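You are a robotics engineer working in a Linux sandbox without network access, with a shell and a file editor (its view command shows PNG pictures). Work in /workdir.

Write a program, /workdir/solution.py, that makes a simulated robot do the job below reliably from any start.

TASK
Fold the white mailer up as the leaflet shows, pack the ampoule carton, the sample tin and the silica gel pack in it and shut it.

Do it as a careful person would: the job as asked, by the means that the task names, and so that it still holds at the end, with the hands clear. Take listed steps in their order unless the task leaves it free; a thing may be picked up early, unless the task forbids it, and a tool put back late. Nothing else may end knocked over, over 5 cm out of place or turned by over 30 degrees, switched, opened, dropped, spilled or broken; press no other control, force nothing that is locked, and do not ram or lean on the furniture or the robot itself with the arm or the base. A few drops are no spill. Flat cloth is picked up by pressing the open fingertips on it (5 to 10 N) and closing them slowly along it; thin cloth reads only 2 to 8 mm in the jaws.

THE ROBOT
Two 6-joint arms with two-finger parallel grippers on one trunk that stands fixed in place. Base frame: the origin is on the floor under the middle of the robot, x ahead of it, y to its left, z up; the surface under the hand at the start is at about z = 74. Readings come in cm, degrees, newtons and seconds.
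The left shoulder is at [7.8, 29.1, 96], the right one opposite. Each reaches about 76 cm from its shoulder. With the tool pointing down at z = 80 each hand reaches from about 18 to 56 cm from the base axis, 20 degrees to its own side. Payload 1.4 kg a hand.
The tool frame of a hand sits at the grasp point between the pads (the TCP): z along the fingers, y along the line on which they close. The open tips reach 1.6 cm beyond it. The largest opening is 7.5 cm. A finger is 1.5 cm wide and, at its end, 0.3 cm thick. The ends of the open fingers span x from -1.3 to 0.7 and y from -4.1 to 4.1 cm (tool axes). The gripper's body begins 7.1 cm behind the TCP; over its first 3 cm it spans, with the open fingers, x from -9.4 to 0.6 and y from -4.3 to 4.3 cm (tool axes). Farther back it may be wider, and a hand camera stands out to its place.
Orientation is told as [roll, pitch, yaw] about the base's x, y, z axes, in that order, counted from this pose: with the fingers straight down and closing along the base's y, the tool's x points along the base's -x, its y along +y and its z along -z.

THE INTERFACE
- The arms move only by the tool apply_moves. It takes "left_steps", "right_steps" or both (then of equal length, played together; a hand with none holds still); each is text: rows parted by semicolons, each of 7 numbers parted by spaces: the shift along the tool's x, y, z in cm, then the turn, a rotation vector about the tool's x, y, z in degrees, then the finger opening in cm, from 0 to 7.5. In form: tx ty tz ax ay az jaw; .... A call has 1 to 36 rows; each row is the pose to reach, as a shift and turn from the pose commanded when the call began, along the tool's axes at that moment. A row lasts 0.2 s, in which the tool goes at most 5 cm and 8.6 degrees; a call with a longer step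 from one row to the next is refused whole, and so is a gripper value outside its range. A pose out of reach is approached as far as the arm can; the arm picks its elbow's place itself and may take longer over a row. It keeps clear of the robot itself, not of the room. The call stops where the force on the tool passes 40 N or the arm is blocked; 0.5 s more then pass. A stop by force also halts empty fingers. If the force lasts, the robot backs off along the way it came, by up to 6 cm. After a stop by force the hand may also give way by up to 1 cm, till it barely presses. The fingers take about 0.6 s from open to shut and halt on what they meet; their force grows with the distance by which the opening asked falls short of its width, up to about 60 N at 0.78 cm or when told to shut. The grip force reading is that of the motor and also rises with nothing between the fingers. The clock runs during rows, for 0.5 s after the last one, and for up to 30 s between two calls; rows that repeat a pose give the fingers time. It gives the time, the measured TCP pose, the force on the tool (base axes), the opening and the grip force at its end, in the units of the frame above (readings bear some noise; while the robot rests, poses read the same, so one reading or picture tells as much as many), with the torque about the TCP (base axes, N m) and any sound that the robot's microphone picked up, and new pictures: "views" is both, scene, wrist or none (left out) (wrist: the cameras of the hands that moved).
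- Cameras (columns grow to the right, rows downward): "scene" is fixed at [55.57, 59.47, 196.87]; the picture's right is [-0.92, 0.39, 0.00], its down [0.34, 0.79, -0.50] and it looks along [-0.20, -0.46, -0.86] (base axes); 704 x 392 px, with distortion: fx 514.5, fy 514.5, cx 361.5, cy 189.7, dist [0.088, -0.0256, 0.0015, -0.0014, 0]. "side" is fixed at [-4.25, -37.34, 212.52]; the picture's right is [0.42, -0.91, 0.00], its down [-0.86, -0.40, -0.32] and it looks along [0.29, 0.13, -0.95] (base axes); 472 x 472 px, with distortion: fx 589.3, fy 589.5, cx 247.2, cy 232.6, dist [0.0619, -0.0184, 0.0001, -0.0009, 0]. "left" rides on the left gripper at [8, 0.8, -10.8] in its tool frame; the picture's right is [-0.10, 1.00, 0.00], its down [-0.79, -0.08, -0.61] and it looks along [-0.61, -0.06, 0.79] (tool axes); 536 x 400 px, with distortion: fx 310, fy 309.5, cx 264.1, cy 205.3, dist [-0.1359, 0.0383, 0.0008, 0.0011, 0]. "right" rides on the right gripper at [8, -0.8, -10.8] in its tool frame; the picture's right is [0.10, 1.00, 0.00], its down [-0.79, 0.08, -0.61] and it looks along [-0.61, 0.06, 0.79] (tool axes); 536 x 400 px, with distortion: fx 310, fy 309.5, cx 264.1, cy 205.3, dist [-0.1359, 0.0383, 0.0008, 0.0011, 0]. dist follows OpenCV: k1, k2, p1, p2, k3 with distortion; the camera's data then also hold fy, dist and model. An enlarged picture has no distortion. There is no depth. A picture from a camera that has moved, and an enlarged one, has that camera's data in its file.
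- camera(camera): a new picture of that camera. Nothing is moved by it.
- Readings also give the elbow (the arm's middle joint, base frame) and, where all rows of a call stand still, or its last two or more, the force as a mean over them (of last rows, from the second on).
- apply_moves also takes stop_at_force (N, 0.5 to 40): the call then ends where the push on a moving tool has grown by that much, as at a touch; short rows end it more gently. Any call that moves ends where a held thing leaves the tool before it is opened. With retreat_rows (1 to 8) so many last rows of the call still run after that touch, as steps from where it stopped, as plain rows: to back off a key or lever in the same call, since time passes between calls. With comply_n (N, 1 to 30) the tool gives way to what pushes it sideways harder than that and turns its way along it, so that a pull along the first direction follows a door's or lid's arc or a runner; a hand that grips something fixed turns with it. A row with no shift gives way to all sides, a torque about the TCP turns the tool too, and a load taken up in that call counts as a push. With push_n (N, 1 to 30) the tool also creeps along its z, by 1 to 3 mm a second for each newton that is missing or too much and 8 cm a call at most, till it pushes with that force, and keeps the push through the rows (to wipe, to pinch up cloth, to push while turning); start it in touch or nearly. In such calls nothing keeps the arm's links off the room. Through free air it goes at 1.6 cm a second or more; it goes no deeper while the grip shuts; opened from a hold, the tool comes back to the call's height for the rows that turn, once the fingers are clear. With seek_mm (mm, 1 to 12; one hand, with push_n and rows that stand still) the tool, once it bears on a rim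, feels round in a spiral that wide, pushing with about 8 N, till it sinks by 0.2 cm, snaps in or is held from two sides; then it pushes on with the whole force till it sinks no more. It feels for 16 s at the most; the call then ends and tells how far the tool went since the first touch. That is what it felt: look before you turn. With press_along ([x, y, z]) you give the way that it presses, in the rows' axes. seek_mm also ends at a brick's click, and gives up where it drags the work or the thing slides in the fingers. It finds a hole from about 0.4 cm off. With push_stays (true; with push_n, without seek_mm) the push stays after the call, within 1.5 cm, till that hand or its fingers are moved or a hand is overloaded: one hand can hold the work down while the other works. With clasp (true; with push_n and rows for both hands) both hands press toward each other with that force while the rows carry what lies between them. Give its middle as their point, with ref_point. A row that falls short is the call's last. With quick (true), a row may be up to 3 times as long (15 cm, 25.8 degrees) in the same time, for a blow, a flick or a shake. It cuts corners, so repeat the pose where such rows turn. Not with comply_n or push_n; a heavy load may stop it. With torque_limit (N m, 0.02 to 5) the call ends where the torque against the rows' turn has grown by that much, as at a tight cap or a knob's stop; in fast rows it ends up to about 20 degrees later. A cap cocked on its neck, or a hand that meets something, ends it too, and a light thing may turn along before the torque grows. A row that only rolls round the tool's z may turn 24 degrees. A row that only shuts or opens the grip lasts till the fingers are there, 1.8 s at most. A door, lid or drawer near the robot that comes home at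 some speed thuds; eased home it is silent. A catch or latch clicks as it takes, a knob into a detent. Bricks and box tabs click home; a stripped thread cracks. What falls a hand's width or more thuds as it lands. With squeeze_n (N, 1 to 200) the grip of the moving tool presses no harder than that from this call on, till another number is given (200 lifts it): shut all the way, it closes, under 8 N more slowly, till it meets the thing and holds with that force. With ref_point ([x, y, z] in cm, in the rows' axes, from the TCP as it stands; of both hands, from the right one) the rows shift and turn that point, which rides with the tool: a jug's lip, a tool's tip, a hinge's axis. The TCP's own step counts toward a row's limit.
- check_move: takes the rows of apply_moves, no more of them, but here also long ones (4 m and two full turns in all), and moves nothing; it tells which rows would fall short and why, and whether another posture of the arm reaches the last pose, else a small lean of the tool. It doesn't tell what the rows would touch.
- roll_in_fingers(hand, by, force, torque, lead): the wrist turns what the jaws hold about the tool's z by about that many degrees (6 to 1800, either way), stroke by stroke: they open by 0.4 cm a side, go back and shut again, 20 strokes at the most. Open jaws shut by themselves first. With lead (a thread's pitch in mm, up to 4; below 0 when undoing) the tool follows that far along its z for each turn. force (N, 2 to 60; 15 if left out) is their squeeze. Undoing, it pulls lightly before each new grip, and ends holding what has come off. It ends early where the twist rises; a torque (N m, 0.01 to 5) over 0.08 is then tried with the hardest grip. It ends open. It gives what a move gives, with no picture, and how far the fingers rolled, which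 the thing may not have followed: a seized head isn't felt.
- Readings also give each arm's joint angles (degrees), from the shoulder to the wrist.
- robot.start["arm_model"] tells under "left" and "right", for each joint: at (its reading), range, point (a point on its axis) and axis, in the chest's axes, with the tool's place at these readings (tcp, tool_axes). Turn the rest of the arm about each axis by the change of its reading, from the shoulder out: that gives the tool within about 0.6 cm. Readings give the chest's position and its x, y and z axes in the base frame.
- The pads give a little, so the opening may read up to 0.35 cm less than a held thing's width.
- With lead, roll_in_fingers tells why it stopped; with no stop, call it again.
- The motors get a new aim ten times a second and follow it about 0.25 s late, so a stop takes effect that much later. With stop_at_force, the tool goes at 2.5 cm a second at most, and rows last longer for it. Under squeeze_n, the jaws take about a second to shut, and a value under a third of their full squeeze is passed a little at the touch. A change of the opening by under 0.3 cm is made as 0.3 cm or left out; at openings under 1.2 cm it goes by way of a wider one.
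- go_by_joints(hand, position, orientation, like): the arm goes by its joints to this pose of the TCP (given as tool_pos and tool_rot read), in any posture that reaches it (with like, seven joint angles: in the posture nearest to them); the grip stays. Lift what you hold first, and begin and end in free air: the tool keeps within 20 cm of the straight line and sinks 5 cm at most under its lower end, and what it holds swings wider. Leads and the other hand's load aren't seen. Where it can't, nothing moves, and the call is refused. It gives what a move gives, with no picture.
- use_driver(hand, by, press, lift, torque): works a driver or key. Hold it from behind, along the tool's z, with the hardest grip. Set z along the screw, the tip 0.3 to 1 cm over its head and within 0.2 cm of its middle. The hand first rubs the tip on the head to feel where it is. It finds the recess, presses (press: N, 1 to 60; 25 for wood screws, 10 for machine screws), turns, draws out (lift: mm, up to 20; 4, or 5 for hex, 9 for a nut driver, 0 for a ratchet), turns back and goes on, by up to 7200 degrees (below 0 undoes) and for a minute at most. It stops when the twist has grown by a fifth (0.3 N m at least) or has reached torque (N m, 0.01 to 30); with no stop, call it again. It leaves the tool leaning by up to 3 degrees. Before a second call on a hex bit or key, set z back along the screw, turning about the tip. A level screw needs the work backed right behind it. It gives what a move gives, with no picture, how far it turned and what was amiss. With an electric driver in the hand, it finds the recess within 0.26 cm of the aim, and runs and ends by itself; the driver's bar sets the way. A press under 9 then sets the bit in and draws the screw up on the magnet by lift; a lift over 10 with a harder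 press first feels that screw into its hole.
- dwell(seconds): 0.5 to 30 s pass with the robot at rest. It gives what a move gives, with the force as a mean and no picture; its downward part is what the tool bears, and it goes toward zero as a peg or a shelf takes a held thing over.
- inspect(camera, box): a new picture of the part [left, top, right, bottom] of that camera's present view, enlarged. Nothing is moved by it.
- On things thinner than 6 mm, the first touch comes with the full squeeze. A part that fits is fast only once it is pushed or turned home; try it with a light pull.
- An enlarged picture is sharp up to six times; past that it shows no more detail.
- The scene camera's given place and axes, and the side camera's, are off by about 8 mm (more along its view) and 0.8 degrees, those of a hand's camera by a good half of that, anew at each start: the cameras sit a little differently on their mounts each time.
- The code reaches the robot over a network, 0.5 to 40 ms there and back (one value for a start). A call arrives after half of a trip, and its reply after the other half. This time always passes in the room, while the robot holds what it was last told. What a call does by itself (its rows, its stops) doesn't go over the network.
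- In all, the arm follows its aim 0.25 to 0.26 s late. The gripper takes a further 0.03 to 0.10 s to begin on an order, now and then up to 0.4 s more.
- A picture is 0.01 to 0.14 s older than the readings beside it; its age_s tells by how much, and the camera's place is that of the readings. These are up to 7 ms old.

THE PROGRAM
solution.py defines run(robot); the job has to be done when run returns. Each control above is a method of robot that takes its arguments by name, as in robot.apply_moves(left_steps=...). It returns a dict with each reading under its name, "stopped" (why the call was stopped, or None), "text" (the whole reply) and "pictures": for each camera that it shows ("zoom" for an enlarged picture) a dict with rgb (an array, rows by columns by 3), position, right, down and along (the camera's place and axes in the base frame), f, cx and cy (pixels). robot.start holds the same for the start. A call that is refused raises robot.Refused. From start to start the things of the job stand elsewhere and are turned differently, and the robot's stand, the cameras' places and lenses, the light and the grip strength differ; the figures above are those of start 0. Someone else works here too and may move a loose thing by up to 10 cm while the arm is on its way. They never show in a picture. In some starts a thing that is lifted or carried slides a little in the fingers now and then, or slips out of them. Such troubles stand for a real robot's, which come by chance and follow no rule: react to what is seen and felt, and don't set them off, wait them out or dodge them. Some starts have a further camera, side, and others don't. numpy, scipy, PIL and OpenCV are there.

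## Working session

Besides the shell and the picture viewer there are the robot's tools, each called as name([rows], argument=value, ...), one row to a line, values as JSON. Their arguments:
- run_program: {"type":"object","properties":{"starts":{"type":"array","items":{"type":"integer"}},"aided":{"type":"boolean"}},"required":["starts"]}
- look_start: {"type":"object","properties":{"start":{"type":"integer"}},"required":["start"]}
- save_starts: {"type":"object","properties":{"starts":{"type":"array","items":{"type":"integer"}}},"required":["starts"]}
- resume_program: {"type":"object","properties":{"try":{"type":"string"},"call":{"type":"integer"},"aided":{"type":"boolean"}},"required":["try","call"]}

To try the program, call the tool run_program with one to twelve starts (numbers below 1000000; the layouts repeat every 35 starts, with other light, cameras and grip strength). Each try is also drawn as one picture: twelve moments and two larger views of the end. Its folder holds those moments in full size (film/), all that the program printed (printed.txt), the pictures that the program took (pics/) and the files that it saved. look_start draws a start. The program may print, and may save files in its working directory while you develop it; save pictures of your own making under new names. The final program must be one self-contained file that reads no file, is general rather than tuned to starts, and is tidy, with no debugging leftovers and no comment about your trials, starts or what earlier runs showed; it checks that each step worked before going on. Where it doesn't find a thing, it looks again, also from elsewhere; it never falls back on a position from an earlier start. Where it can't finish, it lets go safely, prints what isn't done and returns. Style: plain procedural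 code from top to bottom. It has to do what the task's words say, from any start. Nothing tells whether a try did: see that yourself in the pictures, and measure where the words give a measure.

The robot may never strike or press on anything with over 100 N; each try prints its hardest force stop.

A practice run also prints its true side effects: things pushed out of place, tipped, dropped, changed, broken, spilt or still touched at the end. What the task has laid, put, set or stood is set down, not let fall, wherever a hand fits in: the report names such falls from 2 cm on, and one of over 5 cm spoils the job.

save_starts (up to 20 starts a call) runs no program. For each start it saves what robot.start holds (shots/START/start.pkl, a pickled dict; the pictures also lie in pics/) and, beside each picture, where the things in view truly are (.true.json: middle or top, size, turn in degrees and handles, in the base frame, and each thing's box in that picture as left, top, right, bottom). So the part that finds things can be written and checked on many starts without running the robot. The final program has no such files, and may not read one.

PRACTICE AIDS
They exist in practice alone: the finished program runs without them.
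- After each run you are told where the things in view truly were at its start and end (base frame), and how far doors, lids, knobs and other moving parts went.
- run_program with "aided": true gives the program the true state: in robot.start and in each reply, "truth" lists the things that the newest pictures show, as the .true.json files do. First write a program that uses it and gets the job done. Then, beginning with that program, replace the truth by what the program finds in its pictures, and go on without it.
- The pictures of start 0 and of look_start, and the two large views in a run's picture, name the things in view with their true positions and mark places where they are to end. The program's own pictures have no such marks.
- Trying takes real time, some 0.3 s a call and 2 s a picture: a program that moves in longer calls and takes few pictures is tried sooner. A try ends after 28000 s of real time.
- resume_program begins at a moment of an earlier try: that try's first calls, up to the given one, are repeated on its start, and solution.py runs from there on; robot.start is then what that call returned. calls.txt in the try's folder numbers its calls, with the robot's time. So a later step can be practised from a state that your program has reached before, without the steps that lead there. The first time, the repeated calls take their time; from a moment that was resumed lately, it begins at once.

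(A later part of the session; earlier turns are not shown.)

```bash
cd /workdir && cat exp/common.py
```

```text
import pickle, time
np.set_printoptions(precision=2, suppress=True, linewidth=160)
def truth(reply=None):
    return {t['name'].replace('white mailer ',''):t for t in (reply or S['reply']).get('truth',[])}
def true_box(T):
    m=T['white mailer'];c=np.array(m['centre']);a0=m['yaw'];es=[0];ws=[20]
    for k,t in T.items():
        if 'outer wall' in k:
            d=np.array(t['pivot'])-c; sg=1 if 'right' in k else -1
            es.append(wrap(np.degrees(np.arctan2(sg*d[1],sg*d[0]))-a0));ws.append(d@d)
    return np.r_[c[:2],a0+np.average(es,weights=ws)]
def report(tag,cam=None):
    r=S['robot'].camera(camera=cam) if cam else S['reply']
    T=truth(r); m=T.get('white mailer',{})
    print('#',tag,'t',S['reply']['time'],m.get('centre'),m.get('yaw'),m.get('tilt'),{k:round(t['now']) for k,t in T.items() if abs(t.get('now',0))>0.6})
    return T
def W(x,y,z):
    o,a=box_frame(); return o+a@np.array([x,y,z],float)
def B(p):
    o,a=box_frame(); return a.T@(p-o)
def hands(tag=''):
    for h in HANDS:
        p,r=tip_pose(h);print('  ',tag,h,'tip',B(p),'aim',B(aimed_pose(h)[0]),'F',S['reply'][h+'_contact_force'],'w',S['reply'][h+'_width'],S['reply']['stopped'] or '')
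def extra():
    for l in S['reply']['text'].split('\n'):
        if not l.startswith(('left_','right_','time','chest','head','left joints','right joints')): print('   >>',l)
def save_state(name):
    pickle.dump({k:v for k,v in S.items() if k not in('robot','sightings','reply')},open(name+'.pkl','wb'))
def quick_calibration():
    S['box']=true_box(truth());S['lays']=[S['box'].copy()];S['sightings']=[]
    c=np.r_[S['box'][:2],TABLE]
    for hand,s in (('left',1),('right',-1)):
        other=HANDS[s>0]
        swing(other,[26,-s*28,92],from_rpy([0,0,0]))
        for k,(roll,pitch,yaw,z) in enumerate([(0,0,-30,88),(20,-10,-70,82),(-20,-30,-40,80),(-10,15,-80,84),(10,10,10,81),(15,-25,20,84)]):
            R=from_rpy([s*roll,pitch,s*yaw]);d=R@np.array([-.35,0,.93]);cam=R@np.array([8,0,-12.4])
            p=c-cam-d*(74-z-cam[2])/d[2];p[2]=z;p[0]=max(p[0],26)
            try: swing(hand,p,R,7.5,views='wrist')
            except Trouble as e: print(e);continue
            sh=shot_of(hand,S['reply']['pictures'][hand]);sh['tips']=fingertips_in(sh)
            ok=sight_blank(sh,[40,40,30,20,20,12,8,5,3,3,3])
            if ok:S['sightings'].append(sh)
            else: print('not sighted',hand,k)
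    swing('right',[26,-28,92],from_rpy([0,0,0]))
    sh=look('scene')
    if sight_blank(sh,[12,12,8,5,3,3]):S['sightings'].append(sh)
    b=S['box'].copy();calibrate()
    print('true',b,'fit',S['box'],np.array([s['misfit'] for s in S['sightings']]),[s.get('tips') is not None for s in S['sightings']])
    for k,v in S['error'].items():print(k,v)
def att(heading,lean=0,bank=0):
    return turn(Z,S['box'][2]+heading)@turn(X,bank)@turn(Y,-lean)@DOWN
def angs(*names):
    T=truth(); m=T.get('white mailer',{})
    return [T[n]['now'] if n in T else None for n in names],m.get('centre'),m.get('yaw'),m.get('tilt')
def V(x,y,z): return box_frame()[1]@np.array([x,y,z],float)
def tip_corners(R,jaw):
    return np.array([[x,s*(jaw/2+y),0] for x in(-.67,.67) for s in(1,-1) for y in(0,.3)])@R.T
def edge_lift(hand,e,n,r,R,jaw=3,N=4,upto=60,names=(),stepv=.6,cam='side'):
    C=tip_corners(R,jaw);low=C[C[:,2]<C[:,2].min()+.3];off=-Z*C[:,2].min()-n*(low@n).max()
    p=W(*e,0)+off
    move({hand:[(p-1.0*n+4*Z,R,jaw)]});move({hand:[(p-1.0*n+.8*Z,R,jaw),(p-1.0*n-.15*Z,R,jaw),(p-1.0*n-.15*Z,R,jaw)]},step=.7)
    z0=tip_pose(hand)[0][2]-p[2];print('z0 %.2f'%z0,S['reply'][hand+'_contact_force']);p=p+z0*Z
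    move({hand:[(p-1.0*n-.1*Z,R,jaw),(p-.12*Z,R,jaw,3*n),(p-.12*Z,R,jaw,(N+3)*n),(p-.12*Z,R,jaw,(N+3)*n)]},step=.4);report('at edge',cam)
    def at(a):
        a=np.radians(a);return (p+r*(1-np.cos(a))*n+r*np.sin(a)*Z,R,jaw,N*np.cos(a)*n)
    print('   0',n@(tip_pose(hand)[0]-p),tip_pose(hand)[0][2]-p[2],S['reply'][hand+'_contact_force'])
    a0=0
    for a1 in [a for a in (6,15,30,45,60,75) if a<=upto]:
        move({hand:[at(a) for a in np.linspace(a0,a1,4)[1:]]},step=stepv);a0=a1
        d=tip_pose(hand)[0]-at(a1)[0]
        print('  ',a1,'%.2f %.2f'%(n@d,d[2]),S['reply'][hand+'_contact_force'],angs(*names))
    q=at(a0)[0]
    move({hand:[(q+1.5*Z-n,R,jaw),(q+3*Z-3*n,R,jaw)]},step=1);report('free',cam)
    return p
def hold(hand,x,y,R,depth=.5,z=.28):
    move({hand:[(W(x,y,z+4),R,0),(W(x,y,z+.9),R,0)]},step=1.5)
    move({hand:[(W(x,y,z-depth),R,0)]},step=.3)
    print('hold',B(tip_pose(hand)[0]),S['reply'][hand+'_contact_force'])
def edge_lift2(hand,e,n,r,R,jaw=3,over=2,upto=60,names=(),stepv=.6,cam='side',steps=(6,12,20,30,45,60,75),free=True):
    C=tip_corners(R,jaw);low=C[C[:,2]<C[:,2].min()+.3];off=-Z*C[:,2].min()-n*(low@n).max()
    p=W(*e,0)+off
    move({hand:[(p-.8*n+4*Z,R,jaw),(p-.8*n+1*Z,R,jaw)]});move({hand:[(p-.8*n-.2*Z,R,jaw)]},step=.3)
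    z0=tip_pose(hand)[0][2]-p[2];print('z0 %.2f'%z0,S['reply'][hand+'_contact_force']);p=p+z0*Z
    move({hand:[(p-.8*n-.05*Z,R,jaw),(p+over*n+.0*Z,R,jaw)]},step=.4);report('at edge',cam)
    def at(a):
        a=np.radians(a);return (p+(r*(1-np.cos(a))+over*np.cos(a))*n+r*np.sin(a)*Z,R,jaw)
    d=tip_pose(hand)[0]-p
    print('   0','%.2f %.2f'%(n@d,d[2]),S['reply'][hand+'_contact_force'])
    a0=0
    for a1 in [a for a in steps if a<=upto]:
        move({hand:[at(a) for a in np.linspace(a0,a1,3)[1:]]},step=stepv);a0=a1
        d=tip_pose(hand)[0]-p
        print('  ',a1,'%.2f %.2f'%(n@d,d[2]),S['reply'][hand+'_contact_force'],angs(*names))
    q=at(a0)[0]
    if free: move({hand:[(q+1.5*Z-n,R,jaw),(q+3*Z-3*n,R,jaw)]},step=1);report('free',cam)
    return p
def resync(hand):
    p,r=read_pose(hand);S['reply']=S['robot'].go_by_joints(hand=hand,position=[float(v) for v in p],orientation=[float(v) for v in to_rpy(r)]);S['aim'][hand]=(p,r);S['meant'].pop(hand,None)
def rebox(cam='side'):
    T=truth(S['robot'].camera(camera=cam));S['box']=true_box(T)+S.get('boxoff',0);return S['box']
def drag(goal,N=5,span=10.5):
    b=S['box'];da=wrap(goal[2]-b[2]);c0=np.r_[b[:2],TABLE+.28];c1=np.r_[goal[:2],TABLE+.28]
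    R={h:from_rpy([0,-12,-s*20]) for h,s in(('left',1),('right',-1))}
    def at(t,dz): return {h:(c0+t*(c1-c0)+turn(Z,da*(t-.5))@Y*s*span+dz*Z,R[h],0) for h,s in(('left',1),('right',-1))}
    def go(L,**k): return move({h:[p[h] for p in L] for h in HANDS},**k)
    go([at(0,8),at(0,.8)]);go([at(0,-.1)],step=.3)
    p0={h:tip_pose(h)[0] for h in HANDS}
    go([at(t,-.1) for t in np.r_[0,0,np.linspace(0,1,7),1,1]],step=.7,push_n=N,press_along=[float(v) for v in S['aim']['left'][1].T@-Z])
    p1={h:tip_pose(h)[0] for h in HANDS};F=[S['reply'][h+'_contact_force'] for h in HANDS]
    go([at(1,4)])
    for h in HANDS:resync(h)
    ang=lambda p:np.degrees(np.arctan2(*(p['left']-p['right'])[1::-1]))
    b=b.copy();rebox()
    print('drag want',goal-b,'got',S['box']-b,'tips',(p1['left']+p1['right']-p0['left']-p0['right'])[:2]/2,ang(p1)-ang(p0),F)
def contact(name,angles,x,y,R,jaw=0,face=-1,finger=0):
    rot=box_frame()[1]@panel_frames(angles)[name][0];n=rot[:,2]*face
    C=tip_corners(R,jaw)
    if finger: C=C[(C@R[:,1])*finger>0];off=-R[:,1]*finger*jaw/2;C=C+off
    else: off=0
    return W(*on_panel(name,angles,x,y,face*CARD/2))+off-n*(C@n).min()
def line(hand,tag,*names):
    print('  ',tag,B(tip_pose(hand)[0]),S['reply'][hand+'_contact_force'],*angs(*names))
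def snap(tag,cams=('scene','side')):
    for c in cams:
        r=S['robot'].camera(camera=c);cv2.imwrite('v_%s_%s.png'%(tag,c),r['pictures'][c]['rgb'][...,::-1])
        if c=='side':
            T=truth(r); m=T.get('white mailer',{})
            print('#',tag,'t',S['reply']['time'],m.get('centre'),m.get('yaw'),m.get('tilt'),{k:round(t['now']) for k,t in T.items() if abs(t.get('now',0))>0.6})
def zoom(tag,c=(0,2,4),r=20,cams=('scene','side')):
    ims=[]
    for cam in cams:
        key='cam_'+cam
        if key not in S: S[key]=look(cam)
        sh=S[key];P=W(*c);u=project(sh,P)[0];k=r*sh['f'][0]/np.linalg.norm(P-sh['pose'][0])
        h,w=sh['rgb'].shape[:2]
        rep=S['robot'].inspect(camera=cam,box=[int(max(0,u[0]-k)),int(max(0,u[1]-k)),int(min(w,u[0]+k)),int(min(h,u[1]+k))])
        im=rep['pictures']['zoom']['rgb'];ims.append(cv2.resize(im,(int(500*im.shape[1]/im.shape[0]),500),interpolation=cv2.INTER_AREA))
    cv2.imwrite('z_%s.png'%tag,np.hstack(ims)[...,::-1])
def edge_lift3(hand,e,n,r,R,jaw=3,over=2.5,gap=.5,slope=.08,names=(),stepv=.6,steps=(6,12,20,30,45)):
    C=tip_corners(R,jaw);low=C[C[:,2]<C[:,2].min()+.3];off=-Z*C[:,2].min()-n*(low@n).max()
    p=W(*e,0)+off
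    move({hand:[(p-gap*n+4*Z,R,jaw),(p-gap*n+.8*Z,R,jaw)]})
    d=tip_pose(hand)[0]-(p-gap*n+.8*Z);print('hover err',n@d,d[2]);c=-n*(n@d)
    move({hand:[(p+c-gap*n-.2*Z,R,jaw)]},step=.3)
    d=tip_pose(hand)[0]-p;z0=d[2];print('down %.2f %.2f'%(n@d,z0),S['reply'][hand+'_contact_force']);p=p+z0*Z
    move({hand:[(p+c-gap*n-.08*Z,R,jaw),(p+over*n+(slope*(over+gap)-.08)*Z,R,jaw)]},step=.4);report('at edge','side')
    def at(a):
        a=np.radians(a);return (p+(r*(1-np.cos(a))+over*np.cos(a))*n+(r*np.sin(a)+slope*(over+gap)*np.cos(a))*Z,R,jaw)
    d=tip_pose(hand)[0]-p
    print('   0','%.2f %.2f'%(n@d,d[2]),S['reply'][hand+'_contact_force'])
    a0=0
    for a1 in steps:
        move({hand:[at(a) for a in np.linspace(a0,a1,3)[1:]]},step=stepv);a0=a1
        d=tip_pose(hand)[0]-p
        print('  ',a1,'%.2f %.2f'%(n@d,d[2]),S['reply'][hand+'_contact_force'],angs(*names))
    return p
def hold2(hand,x,y,R,N=25,z=.28,jaw=0):
    p=W(x,y,z)-Z*tip_corners(R,jaw)[:,2].min()
    move({hand:[(p+4*Z,R,jaw),(p+.7*Z,R,jaw)]},step=1.5)
    move({hand:[(p-.1*Z,R,jaw)]},step=.3);b=B(tip_pose(hand)[0]);f=S['reply'][hand+'_contact_force']
    move({hand:[(p,R,jaw,-N*Z)]},step=.3)
    print('hold',b,f,B(tip_pose(hand)[0]),S['reply'][hand+'_contact_force'],'aim',B(aimed_pose(hand)[0]))
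def edge_lift4(hand,e,n,r,R,jaw=3,over=2.5,gap=.4,slope=0,names=(),angles=(4,8,14,22,32,45),pause=0):
    C=tip_corners(R,jaw);low=C[C[:,2]<C[:,2].min()+.3];off=-Z*C[:,2].min()-n*(low@n).max()
    p=W(*e,0)+off
    move({hand:[(p-gap*n+3*Z,R,jaw),(p-gap*n+.8*Z,R,jaw)]})
    move({hand:[(p-gap*n-.25*Z,R,jaw)]},step=.3)
    d=tip_pose(hand)[0]-p;z0=d[2];f=S['reply'][hand+'_contact_force'];p=p+z0*Z
    def at(a):
        a=np.radians(a);return (p+(r*(1-np.cos(a))+over*np.cos(a))*n+(r*np.sin(a)+slope*(over+gap)*np.cos(a))*Z,R,jaw)
    push=[(p+(-gap+t*(over+gap))*n+(slope*t*(over+gap)-.08)*Z,R,jaw) for t in np.linspace(0,1,7)]
    move({hand:push+[push[-1]]*pause+[at(a) for a in angles]},step=4)
    r=S['robot'].camera(camera='side');T=truth(r)
    print('lift down %.2f %.2f'%(n@d,z0),f,'end',S['reply'][hand+'_contact_force'],[T.get(k,{}).get('now') for k in names],T['white mailer']['centre'],T['white mailer']['yaw'])
    return [T.get(k,{}).get('now') for k in names]
def squeeze_lift(hand,e,n,r,R,jaw=4,over=4,gap=.4,counter=6,names=(),angles=(8,14,22,32,45),slow=.9,verbose=True):
    other=HANDS[hand=='left'];hp,hR,hj,hF=meant_pose(other)
    C=tip_corners(R,jaw);low=C[C[:,2]<C[:,2].min()+.3];off=-Z*C[:,2].min()-n*(low@n).max()
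    p=W(*e,0)+off
    move({hand:[(p-gap*n+3*Z,R,jaw),(p-gap*n+.8*Z,R,jaw)]})
    move({hand:[(p-gap*n-.25*Z,R,jaw)]},step=.3)
    d=tip_pose(hand)[0]-p;z0=d[2];print('down %.2f %.2f'%(n@d,z0),S['reply'][hand+'_contact_force']);p=p+z0*Z
    def show(tag):
        if verbose:
            d=tip_pose(hand)[0]-p;print('  ',tag,'%.2f %.2f'%(n@d,d[2]),S['reply'][hand+'_contact_force'],S['reply'][other+'_contact_force'],angs(*names))
    move({hand:[(p-gap*n-.05*Z,R,jaw),(p+over*n+.02*over*Z,R,jaw)],other:[(hp,hR,hj,hF),(hp,hR,hj,hF-counter*n)]},step=.4);report('at edge','side');show(0)
    move({hand:[(p+over*n+(.02*over+slow)*Z,R,jaw)]},step=.12);show('slow')
    def at(a):
        a=np.radians(a);return (p+(r*(1-np.cos(a))+over*np.cos(a))*n+(r*np.sin(a)+.25)*Z,R,jaw)
    for a in angles:
        move({hand:[at(a)],other:[(hp,hR,hj,hF-counter*n*np.interp(a,[17,45],[1,.4]))]},step=.4);show(a)
    move({other:[(hp,hR,hj,hF)]})
    return p

def see_box(hand):
    from scipy.optimize import least_squares
    sh=look(hand)
    if not sight_blank(sh,[30,20,12,8,5,3,3]): print('no sight');return
    u,ins=project(sh,OUTLINE,sh['sighted']);P=OUTLINE[ins]
    f=lambda b:(project(sh,P@box_frame(b)[1].T+box_frame(b)[0])[0]-u[ins]).ravel()
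    r=least_squares(f,S['box']);print('seen',hand,r.x,'rms',np.sqrt(np.mean(r.fun**2)));return r.x
def stroke(hand,poses,tag,*names,step=.6):
    move({hand:poses},step=step);line(hand,tag,*names)
def lift_off(hand,d=(0,0,4),step=1.5):
    p,R,j,_=meant_pose(hand);move({hand:[(p+.3*Z,R,j),(p+V(*d),R,j)]},step=step)
def hold3(hand,x,y,R,N=22,z=.28,jaw=0):
    p=W(x,y,z)
    move({hand:[(p+4*Z,R,jaw),(p+1*Z,R,jaw)]},step=1.5)
    move({hand:[(p,R,jaw),(p,R,jaw,-6*Z)]},step=.3);b=B(tip_pose(hand)[0]);f=S['reply'][hand+'_contact_force']
    push=-6*Z
    for want in(14,N):
        miss=want*Z-S['reply'][hand+'_contact_force'];miss[:2]*=.6;push=push-miss
        move({hand:[(p,R,jaw,push)]},step=.3)
    print('hold',b,f,B(tip_pose(hand)[0]),S['reply'][hand+'_contact_force'],'push',push)
def flap_lift(hand,e,n,r,R,jaw=3,over=3,gap=.35,counter=5,names=(),upto=90,R1=None):
    other=HANDS[hand=='left'];hp,hR,hj,hF=meant_pose(other)
    C=tip_corners(R,jaw);low=C[C[:,2]<C[:,2].min()+.3];off=-Z*C[:,2].min()-n*(low@n).max()
    p=W(*e,0)+off
    move({hand:[(p-gap*n+3*Z,R,jaw),(p-gap*n+.8*Z,R,jaw)]})
    move({hand:[(p-gap*n-.25*Z,R,jaw)]},step=.3)
    d=tip_pose(hand)[0]-p;z0=d[2];print('down %.2f %.2f'%(n@d,z0),S['reply'][hand+'_contact_force']);p=p+z0*Z
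    def show(tag):
        d=tip_pose(hand)[0]-p;print('  ',tag,'%.2f %.2f'%(n@d,d[2]),S['reply'][hand+'_contact_force'],S['reply'][other+'_contact_force'],angs(*names))
    move({hand:[(p-gap*n-.05*Z,R,jaw),(p+over*n+.02*over*Z,R,jaw)],other:[(hp,hR,hj,hF),(hp,hR,hj,hF-counter*n)]},step=.4);report('at edge','side');show(0)
    move({hand:[(p+over*n+(.02*over+.9)*Z,R,jaw)]},step=.12)
    def at(a):
        rr=r-np.interp(a,[45,80],[0,1]);o=np.interp(a,[0,40,70],[over,.75*over,1]);a=np.radians(a)
        return (p+(r-rr*np.cos(a)+o)*n+(rr*np.sin(a)+.25*np.cos(a))*Z,R,jaw)
    a0=10
    for a1 in(45,upto):
        aa=np.linspace(a0,a1,6)[1:];a0=a1
        move({hand:[at(a) for a in aa],other:[(hp,hR,hj,hF-counter*n*np.interp(a,[25,70],[1,0])) for a in aa]},step=.5);show(a1)
    return p
def finger_skin(jaw):
    d=np.arange(0,6.8,.15)[:,None];x=.67-np.linspace(0,1,6)*(1.35+.9*d);y=jaw/2+np.interp(d,[0,2.5,6.7],[.3,.8,2.7])+0*x
    return np.vstack([np.c_[x.ravel(),s*y.ravel(),-(d+0*x).ravel()] for s in(1,-1)])
def against(name,angles,x,y,R,jaw=0,face=-1):
    rot,shift=panel_frames(angles)[name];rot=box_frame()[1]@rot
    loc=finger_skin(jaw)@R.T@rot+[x,y,0];poly=np.array(PANELS[name][3],np.float32)
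    ins=np.array([cv2.pointPolygonTest(poly,(float(a),float(b)),False)>=0 for a,b in loc[:,:2]])
    return W(*on_panel(name,angles,x,y,face*CARD/2))-face*rot[:,2]*(face*loc[ins,2]).min()
def keyed(T,K): return lambda t:att(*[np.interp(t,T,[k[i] for k in K]) for i in range(3)])
def show(tag,*names):
    a=angs(*names);print('  ',tag,*[x for h in HANDS for x in(h[0],B(tip_pose(h)[0]).round(1),(np.array(S['reply'][h+'_contact_force'])@box_frame()[1]).round().astype(int))],*['-' if v is None else round(v) for v in a[0]],'|',*(a[1] or [])[:2],a[2],a[3] or '')
def lift2(hand,e,n,r,R,jaw=3,over=3.4,counter=6,names=(),upto=80,first=34,gap=.35):
    other=HANDS[hand=='left'];hp,hR,hj,hF=meant_pose(other)
    C=tip_corners(R,jaw);low=C[C[:,2]<C[:,2].min()+.3];p=W(*e,0)-Z*C[:,2].min()-n*(low@n).max()
    def at(a,o,dz=0):
        a=np.radians(a);return (p+(r-r*np.cos(a)+o)*n+(r*np.sin(a)+dz)*Z,R,jaw)
    held=lambda c:(hp,hR,hj,hF-c*n)
    def show(tag):
        d=tip_pose(hand)[0]-p;print('  ',tag,'%.2f %.2f'%(n@d,d[2]),S['reply'][hand+'_contact_force'],S['reply'][other+'_contact_force'],*angs(*names))
    move({hand:[at(0,-gap,3),at(0,-gap,.8)]})
    move({hand:[at(0,-gap,-.25)]},step=.3);show('down');p=p+(tip_pose(hand)[0]-p)[2]*Z
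    move({hand:[at(0,-gap,-.05),at(0,over,.02*over)],other:[held(0),held(counter)]},step=.4)
    move({hand:[at(0,over,.02*over+.9)]},step=.12)
    move({hand:[at(a,over,.1) for a in np.linspace(15,first,4)]},step=.35);show('first')
    move({hand:[at(first,-2.2),at(0,-1,1)],other:[held(0)]},step=1.2)
    move({hand:[at(0,-1,.1)]},step=.3);report('set','side')
    move({hand:[at(0,2,.15),at(15,2.2,-.2),at(30,2,-.6),at(45,1.4,-1)],other:[held(3)]},step=.5);show(45)
    move({hand:[at(a,.9,-1.3) for a in np.linspace(55,upto,3)],other:[held(0)]},step=.7);show(upto)
    return p
def mirror(s,a): return a if s>0 else (180-a[0],a[1],-a[2])
def hold4(hand,x,y,R,N=20,jaw=0,z=.28,up=4):
    p=W(x,y,z)-Z*tip_corners(R,jaw)[:,2].min()*(jaw>0)
    move({hand:[(p+up*Z,R,jaw),(p+1.2*Z,R,jaw)]},step=2)
    move({hand:[(p,R,jaw),(p,R,jaw,-5*Z)]},step=.3)
    push=-5*Z
    for want in(.65*N,N):
        miss=want*Z-S['reply'][hand+'_contact_force'];miss[:2]*=.6;push=push-miss
        move({hand:[(p,R,jaw,push)]},step=.3)
    d=B(tip_pose(hand)[0])-B(p)
    if np.hypot(*d[:2])>.8:print('hold slid',x,y,d,push,S['reply'][hand+'_contact_force'])
def unhold(hand,up=4):
    p,R,j,_=meant_pose(hand);move({hand:[(p,R,j),(p-.8*R[:,2],R,j),(p-.8*R[:,2]+up*Z,R,j)]},step=1.5)
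def fold_ear(s,which,ang,upto=150,z=8.1,N=()):
    hand=HANDS[s>0];name='%s ear %s'%(which,'LR'[s>0])
    K=[(20,-6,37),(89,29,35),(131,28,26)] if which=='front' else [(100,15,55),(87,30,47),(67,32,19)]
    A=keyed([0,75,150],[mirror(s,k) for k in K]);y=-z if which=='front' else z
    def at(t,back=0):
        a={**ang,name:t};n=box_frame()[1]@panel_frames(a)[name][0][:,2]
        return (contact(name,a,13.3*s,y,A(t))-back*n,A(t),0)
    p,R,j=at(0,2)
    move({hand:[(p+V(5*s,0,8),R,0)]});move({hand:[(p+V(4*s,0,1),R,0),(p,R,0),at(0,.3)]},step=1.2)
    a0=0
    move({hand:[at(t) for t in np.linspace(0,upto,12)[1:]]},step=.8);show(name,*N)
    move({hand:[at(t) for t in np.linspace(upto,45,6)[1:]]},step=2);p,R,j=at(45)
    move({hand:[(p+V(4*s,0,1),R,0),(p+V(7*s,-2,7),att(*mirror(s,(90,15,30))),0)]})

def normal(name,a): return box_frame()[1]@panel_frames(a)[name][0][:,2]
def walls_up():
    move({'left':[(W(-14,8,6),att(90,20,-12),3)],'right':[(W(8,12,6),att(118,35,0),0)]})
    hold4('right',1,17.5,att(118,35,0),N=22)
    N=('front wall','back wall','lid')
    rebox()
    lift2('left',(-13.88,19.2),V(1,0,0),5.67,att(90,20,-14),names=N,upto=85)
    p,R,j,_=meant_pose('left');move({'left':[(p+V(-5,0,0),R,j),(p+V(-7,0,2),R,j)]},step=1);T=report('free','side')
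    unhold('right');hold4('right',0,-9,att(168,22,0),jaw=4.2);rebox()
    A=keyed([0,90,130],[(95,12,-56),(80,0,-50),(80,5,-35)])
    move({'left':[(W(-17,18.5,5),A(0),0)]});move({'left':[(W(-14,18.5,.7),A(0),0),(W(-11,18.5,.7),A(0),0)]},step=1)
    def at(c,t): return (np.maximum(against('lid',{c:t},-6.6,18.5,A(t))+V(np.interp(t,[0,20,50],[-2.6,-1.3,0]),0,0),(0,-99,74.9)),A(t),0)
    move({'left':[at('base',t) for t in (2,6,12,20)]},step=.7)
    move({'left':[at('base',t) for t in np.linspace(28,60,5)]},step=1.5)
    move({'left':[at('base',t) for t in (50,40,30,20,10,2)]+[(W(-12,18.5,.8),A(0),0)]},step=2)
    unhold('right',5);hold4('right',1,-1.5,att(183,24,-28),N=22,up=5);rebox()
    move({'left':[at('back',t) for t in (2,6,12,20,30,45)]},step=.8)
    move({'left':[at('back',t) for t in np.linspace(55,102,6)]},step=1.5)
    move({'left':[at('back',t) for t in np.linspace(95,38,6)]},step=2)
    unhold('right');hold4('right',13.8,2,att(80,8,45),N=15,up=5);rebox()
    move({'left':[at('back',t) for t in np.linspace(45,130,10)]},step=1.5);show(130,*N)
    R=att(45,20,-10)
    at2=lambda t,f:(contact('lid',{'back':t},-3,13.5,R),R,0,f*normal('back',{'back':t}))
    move({'left':[at2(132,4)]},step=.7);show('slid',*N)
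    for t,f in((142,10),(152,14),(162,12)):
        move({'left':[at2(t,f)]},step=.3);show(t,'right back ear',*N)
    move({'left':[at2(t,f) for t,f in((145,5),(125,3),(110,1))]},step=1)
    move({'left':[(against('lid',{'back':t},-5,14.5,A(t)),A(t),0) for t in(100,85,70)]},step=1.5)
    p,R,j,_=meant_pose('left');move({'left':[(p+V(-13,0,2),att(90,5,-50),j),(W(-20,0,12),att(45,20,-10),0)]})
    unhold('right');report('back free','side')
    move({'right':[(W(12,-12,7),att(170,15,-20),0)]});rebox()
    hold4('left',-4,1.3,att(0,22,0),up=9);rebox()
    N=('front wall','right front ear')
    A=keyed([17,85,150],[(176,10,-25),(174,26,-18),(171,38,-3)])
    at=lambda t,o=0,f=0:(against('front',{'front':t},5.5,-11.7,A(t))+V(0,o,0),A(t),0,f*normal('front',{'front':t}))
    move({'right':[(W(5.5,-14,3),A(0),0),(W(5.5,-13.2,.5),A(0),0)]},step=1)
    move({'right':[(W(5.5,-11.5,.5),A(0),0),(W(5.5,-10,.6),A(0),0),at(30,1.8),at(45,1.5)]},step=.4)
    move({'right':[at(t,0,5) for t in(60,75,90,105,120,135)]},step=.6);show(135,*N)
    for t,f in((145,14),(154,19),(163,15)):
        move({'right':[at(t,0,f)]},step=.3);show(t,*N)
    move({'right':[at(t,0,f) for t,f in((140,5),(110,2),(85,0),(65,0))]},step=1.2)
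    p,R,j,_=meant_pose('right');move({'right':[(p+V(3,-1,6),R,0)]});report('front free','side')
def ears(s,ang):
    hand,other=HANDS[s>0],HANDS[s<0]
    swing(hand,W(17*s,-10,10),att(*mirror(s,(90,10,20))))
    hold4(other,-3.5*s,-.5,att(*mirror(s,(0,25,0))),N=16,up=9 if s<0 else 2);rebox()
    fold_ear(s,'front',ang,N=('front wall',('left','right')[s>0]+' front ear'))
    fold_ear(s,'back',ang,N=('back wall',('left','right')[s>0]+' back ear'));report('ears','side')
def start_side(s,N=()):
    hand=HANDS[s>0];other=HANDS[s<0];hp,hR,hj,hF=meant_pose(other);n=V(-s,0,0);R=att(*mirror(s,(90,10,14)));jaw=3;r=13.6;over=2.6
    C=tip_corners(R,jaw);low=C[C[:,2]<C[:,2].min()+.3];p=W(22.92*s,-.3,0)-Z*C[:,2].min()-n*(low@n).max()
    def at(a,o,dz=0):
        a=np.radians(a);return (p+(r-r*np.cos(a)+o)*n+(r*np.sin(a)+dz)*Z,R,jaw)
    held=lambda c:(hp,hR,hj,hF-c*n)
    move({hand:[at(0,-.4,7),at(0,-.4,.8)]})
    move({hand:[at(0,-.4,-.25)]},step=.3);p=p+(tip_pose(hand)[0]-p)[2]*Z
    move({hand:[at(0,-.4,-.05),at(0,over,.02*over)],other:[held(0),held(4)]},step=.4)
    move({hand:[at(0,over,.02*over+.9)]},step=.12)
    move({hand:[at(a,over,.1) for a in np.linspace(7,28,4)]},step=.4);show('first',*N)
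    move({hand:[at(28,-4),at(0,-2.5,2)],other:[held(0)]},step=1.5);report('set','side')
def roll_side(s,N=(),stop=None):
    hand=HANDS[s>0];w,t,i=(k+'LR'[s>0] for k in('wall ','top ','inner '))
    A=keyed([0,90,180,230,270],[mirror(s,k) for k in[(90,15,35),(90,20,30),(90,20,15),(90,20,6),(90,20,0)]])
    def up(a): return (against(i,{w:a,t:6},21.7*s,0,A(a)),A(a),0,1.5*normal(i,{w:a}))
    move({hand:[(W(24.5*s,0,2),A(0),0),(W(24*s,0,.55),A(0),0),(W(21.5*s,0,.6),A(0),0)]},step=.7)
    move({hand:[up(a) for a in(12,20,30,45,60)]},step=1);show(60,*N)
    move({hand:[up(a) for a in(70,80,88)]},step=1);show(88,*N)
    def over(f):
        a={w:90,t:min(f,90),i:max(f-90,0)};R=A(90+f);x=21.5*s
        jaw=max(0,(9.6-s*on_panel(i,a,x,0,-CARD/2)[0])/abs(R[:,1]@V(1,0,0)))
        return (contact(i,a,x,-.5,R,jaw,finger=s),R,jaw,normal(i,a)*np.interp(f,[0,20,90,120],[1.5,3.5,3,0]))
    a0=10
    for a1 in(45,75,100,125,150,172):
        move({hand:[over(f) for f in np.linspace(a0,a1,4)[1:]]},step=.6);a0=a1;show(a1,*N,);print('      w',S['reply'][hand+'_width'],S['reply'][hand+'_finger_force'])
        if a1 in(100,150):zoom('r%d'%a1,(8*s,0,5),9)
    p,R,j,_=over(180);move({hand:[(p,R,.6),(p,R,0),(p,R,0)]},squeeze_n=30);show('shut',*N);extra();print('      w',S['reply'][hand+'_width'])
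    move({hand:[(p,R,3),(p+9*Z,R,3)]},step=1.5);report('rolled','side');zoom('done',(8*s,0,5),9)
```

```bash
cd /workdir && cat src/vision.py src/calib.py tools/env.py tools/shape.py tools/plan.py build.py exp/g4.py exp/g5.py tools/mont.py
```

```text
# ---------------------------------------------------------------- pictures
def camera_axes(picture):
    return np.column_stack([picture["right"], picture["down"], picture["along"]])


def shot_of(name, picture):
    """A picture together with what is needed to work out later where its camera truly was."""
    shot = dict(name=name, rgb=picture["rgb"], f=np.array([picture["f"], picture.get("fy", picture["f"])]),
                middle=np.array([picture["cx"], picture["cy"]]), dist=np.array(picture.get("dist", np.zeros(5))),
                given=(np.array(picture["position"]), Rotation.from_matrix(camera_axes(picture)).as_matrix()))
    if name in HANDS:
        shot.update(q=read_joints(name), jaw=S["reply"][name + "_width"])
        shot["torques"] = weight_torques(name, shot["q"])
        p, rot = chain(name, shot["q"])[:2]
        shot["mount"] = (rot.T @ (shot["given"][0] - p), rot.T @ shot["given"][1])
    shot["pose"] = camera_pose(shot)
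    return shot


def camera_pose(shot, error=None):
    name = shot["name"]
    if name in HANDS:
        error = S["error"][name] if error is None else error
        p, rot = true_chain(name, shot["q"], error, shot["torques"])[:2]
        return p + rot @ (shot["mount"][0] + error[18:21]), rot @ from_vector(error[21:24]) @ shot["mount"][1]
    error = S["error"].get(name, np.zeros(6)) if error is None else error
    return shot["given"][0] + error[:3], from_vector(error[3:]) @ shot["given"][1]


def look(name, box=None):
    if box is None:
        return shot_of(name, S["robot"].camera(camera=name)["pictures"][name])
    return shot_of(name, S["robot"].inspect(camera=name, box=[int(v) for v in box])["pictures"]["zoom"])


def project(shot, points, pose=None):
    """Pixels of points, and whether they are in the picture."""
    p, rot = shot["pose"] if pose is None else pose
    local = (points - p) @ rot
    xy = local[..., :2] / np.maximum(local[..., 2:], 1e-3)
    x, y = xy[..., 0], xy[..., 1]
    r = np.minimum(x * x + y * y, 3.0)
    k1, k2, p1, p2, k3 = shot["dist"]
    gain = 1 + r * (k1 + r * (k2 + r * k3))
    pixels = np.stack([x * gain + 2 * p1 * x * y + p2 * (r + 2 * x * x),
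                       y * gain + 2 * p2 * x * y + p1 * (r + 2 * y * y)], -1) * shot["f"] + shot["middle"]
    height, width = shot["rgb"].shape[:2]
    inside = ((r < 2.0) & (local[..., 2] > 1) & (pixels[..., 0] > 2) & (pixels[..., 0] < width - 3)
              & (pixels[..., 1] > 2) & (pixels[..., 1] < height - 3))
    return pixels, inside


def nudged(pose, change):
    return pose[0] + change[:3], from_vector(change[3:6]) @ pose[1]


def sample(image, pixels):
    return map_coordinates(image, [pixels[..., 1], pixels[..., 0]], order=1, mode="nearest")


def fingertips_in(shot):
    """Pixels of the two open fingertips in a hand's own picture, or None where they don't stand out."""
    grey = cv2.GaussianBlur(shot["rgb"].max(2).astype(np.float32), (0, 0), 0.7)
    found = []
    for side in (-1, 1):
        corner = np.array([0.52, side * (shot["jaw"] / 2 + 0.17), 1.6])
        u, v = project(shot, corner, shot["mount"])[0].astype(int)
        patch = cv2.resize(grey[v - 35:v + 50, u - 40:u + 40], None, fx=4, fy=4, interpolation=cv2.INTER_LINEAR)
        dark, light = np.percentile(patch, 4), np.percentile(patch, 55)
        _, labels, stats, _ = cv2.connectedComponentsWithStats((patch < (dark + light) / 2).astype(np.uint8))
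        low = np.bincount(labels[-1], minlength=2)[1:]
        if light < 1.8 * dark + 15 or low.max() == 0:
            return None
        rows, columns = np.nonzero(labels == 1 + low.argmax())
        top = rows.min()
        if top < 4 or (rows == top + 24).sum() > 70:
            return None
        found.append([u - 40 + (columns[rows <= top + 10].mean() - 1.5) / 4, v - 35 + (top - 1.0) / 4])
    return np.array(found)
# ---------------------------------------------------------------- the flat blank as a calibration target
def on_blank(x, y):
    return any(cv2.pointPolygonTest(np.array(panel[3], np.float32), (float(x), float(y)), False) >= 0
               for panel in PANELS.values())


def make_outline():
    """Points on the flat blank's rim and slots, with the direction that leads off the card."""
    points, outward = [], []
    for panel in PANELS.values():
        corners = np.array(panel[3])
        for a, b in zip(corners, np.roll(corners, -1, 0)):
            count = max(1, int(np.linalg.norm(b - a) / 0.5))
            normal = unit([b[1] - a[1], a[0] - b[0]])
            for p in a + np.outer((np.arange(count) + 0.5) / count, b - a):
                by_tab = abs(p[0]) > 22.8 and 1.9 < abs(p[1]) < 4.4
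                for n in (normal, -normal):
                    if not (by_tab or on_blank(*(p + 0.1 * n)) or on_blank(*(p + 0.8 * n))):
                        points.append([*p, CARD])
                        outward.append([*n, 0])
    for sx in (1, -1):
        for sy in (1, -1):
            for y in (2.3, 2.8, 3.4, 4.0):
                points += [[8.75 * sx + 0.24 * e, sy * y, CARD] for e in (1, -1)]
                outward += [[-e, 0, 0] for e in (1, -1)]
            points += [[8.75 * sx, sy * y, CARD] for y in (1.9, 4.4)]
            outward += [[0, sy * e, 0] for e in (1, -1)]
    return np.array(points), np.array(outward, float)


OUTLINE, OUTWARD = make_outline()


def box_frame(place=None):
    """Origin and axes of the mailer that lies at place = (x, y, heading)."""
    x, y, heading = S["box"] if place is None else place
    return np.array([x, y, TABLE]), turn(Z, heading)


def sight_blank(shot, radii):
    """Fit the camera's pose to the flat blank's outline. Adds the pose in the blank's frame to the shot."""
    image = cv2.GaussianBlur(shot["rgb"].astype(np.float32), (0, 0), 0.7)
    origin, axes = box_frame()
    start = (axes.T @ (shot["pose"][0] - origin), axes.T @ shot["pose"][1])
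    bright = np.percentile(image[..., 0], 80)
    change = np.zeros(6)
    for radius in radii:
        pose = nudged(start, change)
        pixels, inside = project(shot, OUTLINE, pose)
        along = unit(project(shot, OUTLINE + 0.01 * cross(OUTWARD, Z), pose)[0] - pixels + 1e-9)
        normal = project(shot, OUTLINE + 0.01 * OUTWARD, pose)[0] - pixels + 1e-9
        normal = unit(normal - along * (normal * along).sum(1, keepdims=True) + 1e-12)
        offsets = np.arange(-radius - 2, radius + 2.1, 0.5)
        lines = pixels[:, None] + offsets[None, :, None] * normal[:, None]
        blue, red = sample(image[..., 2], lines), sample(image[..., 0], lines)
        drop = (blue[:, 2:-6] - blue[:, 6:-2]) * (red[:, 8:] > 0.45 * bright) * (blue[:, :-8] > 0.68 * red[:, :-8])
        offsets = offsets[4:-4]
        best = np.clip((drop * (1 - 0.5 * (offsets / radius) ** 2)).argmax(1), 1, len(offsets) - 2)
        a, b, c = (drop[np.arange(len(best)), best + k] for k in (-1, 0, 1))
        found = offsets[best] + 0.5 * np.clip(0.5 * (a - c) / np.minimum(a - 2 * b + c, -1e-6), -1, 1)
        use = inside & (b > 0.08 * bright)
        if use.sum() < 40:
            return False
        jac = np.column_stack([((project(shot, OUTLINE, nudged(start, change + 1e-3 * e))[0] - pixels) * normal).sum(1)
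                               for e in np.eye(6)])[use] / 1e-3
        prior = np.diag(1 / np.array([1, 1, 1, 3.5, 3.5, 3.5]) ** 2) * (radius / 6) ** 2 * (9 if radius > 10 else 1)
        step = np.zeros(6)
        for _ in range(6):
            weight = 1 / (1 + ((found[use] - jac @ step) / (radius / 6)) ** 2)
            step = np.linalg.solve(jac.T @ (jac * weight[:, None]) + prior, jac.T @ (weight * found[use]) - prior @ change)
        change = change + step
    good = np.abs(found[use] - jac @ step) < 1
    if good.sum() < 50 or good.mean() < 0.7:
        return False
    spread = np.linalg.inv(jac[good].T @ jac[good] / 1.5 ** 2 + 1e-6 * np.eye(6))
    spread += np.diag(np.array([0.05, 0.05, 0.04, 0.1, 0.1, 0.1]) ** 2)
    shot.update(sighted=nudged(start, change), weight=np.linalg.cholesky(np.linalg.inv(spread)).T, lay=len(S["lays"]) - 1)
    return True


def calibrate():
    """Find the arms' and cameras' errors and the places where the blank lay from all sightings of it."""
    shots = S["sightings"]
    names = [*HANDS, "scene"]
    mean = np.r_[ERROR_MEAN, ERROR_MEAN, np.zeros(6)]
    spread = np.r_[ERROR_SPREAD, ERROR_SPREAD, 0.8, 0.8, 1.0, 0.7, 0.7, 0.7]
    parts = dict(zip(names, (slice(0, 24), slice(24, 48), slice(48, 54))))

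    def shot_misfit(shot, values):
        error = values[parts[shot["name"]]]
        origin, axes = box_frame(values[54 + 3 * shot["lay"]:57 + 3 * shot["lay"]])
        p, rot = camera_pose(shot, error)
        off = np.r_[axes.T @ (p - origin) - shot["sighted"][0], to_vector(axes.T @ rot @ shot["sighted"][1].T)]
        misfit = shot["weight"] @ off
        if shot.get("tips") is not None:
            mount = (shot["mount"][0] + error[18:21], from_vector(error[21:24]) @ shot["mount"][1])
            corners = np.array([[0.52, side * (shot["jaw"] / 2 + 0.17), 1.6] for side in (-1, 1)])
            misfit = np.r_[misfit, (project(shot, corners, mount)[0] - shot["tips"]).ravel() / 1.5]
        return misfit

    values = np.r_[S["error"]["left"], S["error"]["right"], S["error"].get("scene", np.zeros(6)), np.ravel(S["lays"])]
    prior = np.diag(np.r_[1 / spread ** 2, np.full(len(values) - 54, 1e-4)])
    centre = np.r_[mean, values[54:]]
    for count in range(6):
        normal, gradient = prior.copy(), prior @ (values - centre)
        for shot in shots:
            misfit = shot_misfit(shot, values)
            used = [*range(54)[parts[shot["name"]]], *range(54 + 3 * shot["lay"], 57 + 3 * shot["lay"])]
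            jac = np.zeros((len(misfit), len(values)))
            for i in used:
                jac[:, i] = (shot_misfit(shot, values + 1e-4 * (np.arange(len(values)) == i)) - misfit) / 1e-4
            shot["misfit"] = np.sqrt(np.mean(misfit ** 2))
            weight = 1 / (1 + (shot["misfit"] / 2.5) ** 2) if count > 1 else 1
            normal += weight * jac.T @ jac
            gradient += weight * jac.T @ misfit
        values = values - np.linalg.solve(normal, gradient)
    S["error"] = {name: values[parts[name]] for name in names}
    S["lays"] = list(values[54:].reshape(-1, 3))
    S["box"] = S["lays"][-1].copy()
import sys,pickle
sys.path.insert(0,'/workdir')
parts=open('/workdir/src/ORDER').read().split()
exec('\n\n'.join(open(f'/workdir/src/{p}.py').read() for p in parts)+'\n'+open('/workdir/exp/common.py').read())
def load(path='/workdir/runs/010_start5/s1.pkl'):
    S.update(pickle.load(open(path,'rb')))
# hand and arm shape as convex pieces (tool frame, origin at TCP), distances by point sampling / GJK-like
from scipy.spatial import ConvexHull
def boxpts(x,y,z): return np.array([[a,b,c] for a in x for b in y for c in z],float)
def hand_pieces(jaw):
    out={}
    for s in(1,-1):
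        j=jaw/2
        sec=lambda d,x0,t:boxpts((x0,.55),(s*j,s*(j+t)),(1.6-d,))
        out['f%d'%s]=np.vstack([sec(0,-.8,.3),sec(2.5,-3.05,.8)])
        out['g%d'%s]=np.vstack([sec(2.5,-3.05,.8),sec(6.7,-6.8,2.7 if jaw<3 else max(.8,2.7-(jaw-3)*.3)),sec(8.7,-7.8,max(.6,3.2-j*.7))])
    out['body']=np.vstack([boxpts((-9.4,.6),(-4.3,4.3),(-7.1,-10.1))])
    c=np.linspace(0,2*np.pi,10,endpoint=False)
    ring=lambda r,z,x=-4.4:np.c_[x+r*np.cos(c),r*np.sin(c),np.full(10,z)]
    out['motor']=np.vstack([ring(3.5,-10),ring(3.5,-19.5)])
    out['stalk']=boxpts((0,7),(-1,1),(-11,-13))
    out['cam']=boxpts((6.3,10.9),(-2.6,2.6),(-9.5,-14))
    return out
def gjk(A,B):
    """distance between the hulls of two point sets (0 if they overlap)"""
    v=A[0]-B[0];W=[v]
    for _ in range(30):
        w=A[np.argmin(A@v)]-B[np.argmax(B@v)]
        if v@v-v@w<1e-3*np.sqrt(v@v)+1e-9:break
        W=np.array([*W,w]);best=None
        n=len(W)
        for m in range(1<<(n-1),1<<n):
            P=W[[i for i in range(n) if m>>i&1]]
            if len(P)==1:l=np.ones(1)
            else:
                E=P[1:]-P[0];t=np.linalg.solve(E@E.T+1e-12*np.eye(len(E)),-E@P[0]);l=np.r_[1-t.sum(),t]
            if (l>=-1e-9).all():
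                u=l@P
                if best is None or u@u<best[0]@best[0]-1e-12:best=(u,P)
        v,W=best
        if v@v<1e-6 or len(W)==4:return 0.
    return np.sqrt(v@v)
exec(open('/workdir/tools/env.py').read());exec(open('/workdir/tools/shape.py').read())
from scipy.optimize import minimize
load('/workdir/runs/024_start5/s1.pkl');S['error']={h:ERROR_MEAN.copy() for h in HANDS};S['box']=np.array([38.5,0,-90.])
def _pts(poly,g=.8):
    P=np.array(poly,float);o=[]
    for a,b in zip(P,np.roll(P,-1,0)):
        n=max(1,int(np.linalg.norm(b-a)/.5));o+=list(a+np.outer(np.arange(n)/n,b-a))
    for x in np.arange(P[:,0].min()+.4,P[:,0].max(),g):
        for y in np.arange(P[:,1].min()+.4,P[:,1].max(),g):
            if cv2.pointPolygonTest(P.astype('f4'),(x,y),False)>0:o.append([x,y])
    return np.c_[np.array(o),np.full(len(o),CARD/2)]
PP={n:_pts(p[3]) for n,p in PANELS.items()}
def cloud(angles,skip=()):
    o,a=box_frame();F=panel_frames(angles);ns=[n for n in PP if n not in skip]
    return np.vstack([(PP[n]@F[n][0].T+F[n][1])@a.T+o for n in ns]),np.concatenate([[n]*len(PP[n]) for n in ns])
_H={}
def hulls(jaw):
    jaw=round(jaw,1)
    if jaw not in _H:
        P=hand_pieces(jaw);P['wrist']=boxpts((-8.4,-.4),(-4,4),(-15,-27))
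        _H[jaw]={n:(v-TIP,np.unique(ConvexHull(v-TIP).equations.round(4),axis=0)) for n,v in P.items()}
    return _H[jaw]
def verts(tip,R,jaw): return np.vstack([v for v,_ in hulls(jaw).values()])@R.T+tip
def handcloud(tip,R,jaw):
    o=[]
    for v,_ in hulls(jaw).values():
        i,j=np.triu_indices(len(v),1);k=slice(None,None,1+len(i)//60);o+=[v,(v[i[k]]+v[j[k]])/2]
    return np.vstack(o)@R.T+tip
Q={}
def ik(hand,tip,R):
    q,m=solve(hand,tip,R,Q.get(hand,S['arm'][hand]['at']).copy(),25)
    if m<.05:Q[hand]=q
    L=S['arm'][hand]['limits'];return q,m,np.minimum(q-L[:,0],L[:,1]-q).min()
def score(hand,tip,R,jaw,cl,other=None,slope=.22,cap=1.5,doik=True):
    """worst slack in cm and what causes it"""
    pts,names=cl;loc=(pts-tip)@R;near=np.abs(loc+[0,0,12]).max(1)<17;loc=loc[near];nm=names[near];out=[(3,'free')]
    d=np.minimum(np.linalg.norm(loc-[0,jaw/2,0],axis=1),np.linalg.norm(loc+[0,jaw/2,0],axis=1))
    keep=d>2;loc,nm,d=loc[keep],nm[keep],d[keep];need=np.minimum(slope*(d-1.5),cap)
    if len(loc):
        for n,(v,E) in hulls(jaw).items():
            s=((loc@E[:,:3].T+E[:,3]).max(1)-.12-need)*cap/np.maximum(need,.5);i=s.argmin();out.append((s[i],n+':'+nm[i]))
    Vv=verts(tip,R,jaw);far=np.linalg.norm(Vv-tip,axis=1)>7
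    out.append(((Vv[far,2]-TABLE-1.5).min(),'table'));low=Vv[:,2]<93
    if low.any():out.append((Vv[low,0].min()-17,'shelf'))
    if other is not None:
        lo=(handcloud(*other)-tip)@R
        out.append((min((lo@E[:,:3].T+E[:,3]).max(1).min() for v,E in hulls(jaw).values())-2,'other'))
        out.append((np.linalg.norm(tip+R@[-4.8,0,-17]-other[0]-other[1]@[-4.8,0,-17])-17.5,'wrists'))
    if doik:
        q,m,mg=ik(hand,tip,R);out.append(((mg-10)/6-3*m,'ik'))
    return min(out)
def search(hand,frames,starts,n=1,show=2,**k):
    """frames: (tip or f(R)->tip, jaw, cloud, other); attitudes: n keyframes, linear between"""
    T=np.linspace(0,n-1,len(frames));res=[]
    def atts(v):
        v=v.reshape(n,3);return [[np.interp(t,range(n),v[:,i]) for i in range(3)] for t in T]
    def ev(v):
        return [score(hand,f[0](att(*a)) if callable(f[0]) else f[0],att(*a),*f[1:],**k) for f,a in zip(frames,atts(v))]
    def cost(v):
        s=np.array([e[0] for e in ev(v)]);return np.log(np.exp(-3*np.minimum(s,1.5)).sum())/3+.002*np.abs(np.diff(v.reshape(n,3),axis=0)).sum()
    for s in starts:
        v=np.array(s,float).ravel();v=np.tile(v,n) if len(v)==3 else v
        r=minimize(cost,v,method='Nelder-Mead',options=dict(initial_simplex=np.vstack([v,v+14*np.eye(len(v))]),maxfev=90*n,xatol=1,fatol=.02));res.append((r.fun,r.x))
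    for f,v in sorted(res,key=lambda r:r[0])[:show]:print('%.2f'%f,v.reshape(n,3).round().tolist(),' '.join('%.1f(%s)'%e for e in ev(v)))
def check(hand,frames,A,**k):
    print(' '.join('%.1f(%s)'%score(hand,f[0],att(*a),*f[1:],**k) for f,a in zip(frames,A)))
def jam(hand,p,R,n):
    q,m,mg=ik(hand,p,R);pts,ax=chain(hand,q)[2:];J=cross(ax,(p-pts)/100).T;C=J@np.diag(1/STIFFNESS)@J.T*100;K=np.linalg.inv(C)
    return 'Kzx/Kxx %.2f  Kxx %.1f  Czx/Cxx %.2f Cxx %.2f ik %.1f %.0f'%(-Z@K@n/(n@K@n),n@K@n,Z@C@n/(n@C@n),n@C@n,m,mg)
def wrist(p,R): return p+R@[-4.8,0,-17]
import sys,pickle,base64
# build.py exp/file.py [state.pkl]   or   build.py final
parts=open('src/ORDER').read().split()
txt='\n\n'.join(open(f'src/{p}.py').read() for p in parts)
if sys.argv[1]=='final': txt+='\n\n'+open('src/main.py').read()
else:
    txt+='\n\n'+open('exp/common.py').read()
    if len(sys.argv)>2:
        txt+='\nSTATE=%r\ndef restore(robot):\n    import base64\n    S.update(pickle.loads(base64.b64decode(STATE)));S.update(robot=robot,reply=robot.start);S.setdefault("meant",{})\n'%base64.b64encode(open(sys.argv[2],'rb').read())
    txt+='\n\n'+open(sys.argv[1]).read()
open('solution.py','w').write(txt)
compile(txt,'solution.py','exec')
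def run(robot):
    restore(robot)
    S['boxoff']=np.array([.24,-.55,.19]);rebox()
    walls_up();save_state('s3');print('time',S['reply']['time'])
    ang={'front':80,'back':80}
    unhold('left',2);ears(1,ang);unhold('left',10);ears(-1,ang)
    zoom('a',(0,0,3),18)
    save_state('s4');print('time',S['reply']['time'])
def run(robot):
    restore(robot);rebox()
    A=keyed([17,85,150],[(176,10,-25),(174,26,-18),(171,38,-3)])
    at=lambda t,f=0:(against('front',{'front':t},5.5,-11.7,A(t)),A(t),0,f*normal('front',{'front':t}))
    move({'right':[at(t,f) for t,f in((70,0),(90,2),(110,4),(135,6))]},step=.6)
    for t,f in((142,12),(150,18),(155,24)):move({'right':[at(t,f)]},step=.3)
    move({'right':[at(t,f) for t,f in((135,6),(110,3),(85,0),(55,0))]},step=1.2)
    p,R,j,_=meant_pose('right');move({'right':[(p+V(3,-1,6),R,0)]})
    ang={'front':80,'back':67}
    unhold('left',2);ears(1,ang);save_state('s4');print('time',S['reply']['time'])
    N=['right '+k for k in('outer wall','wall top','inner wall','front ear','back ear')]+['front wall','back wall']
    start_side(1,N);save_state('s5');print('time',S['reply']['time']);roll_side(1,N)
import sys,glob
from PIL import Image,ImageDraw
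# usage: mont.py out cols cellw files...
out,cols,w=sys.argv[1],int(sys.argv[2]),int(sys.argv[3]); fs=sys.argv[4:]
ims=[Image.open(f).convert('RGB') for f in fs]
ims=[m.resize((w,int(m.height*w/m.width)),Image.LANCZOS) for m in ims]
rows=[ims[i:i+cols] for i in range(0,len(ims),cols)]
H=[max(m.height for m in r) for r in rows]
W=Image.new('RGB',(w*cols,sum(H)));y=0;k=0
for r,h in zip(rows,H):
    for i,m in enumerate(r):
        ImageDraw.Draw(m).text((3,3),fs[k].split('/')[-1],fill=(255,255,0));k+=1
        W.paste(m,(i*w,y))
    y+=h
W.save(out)
```

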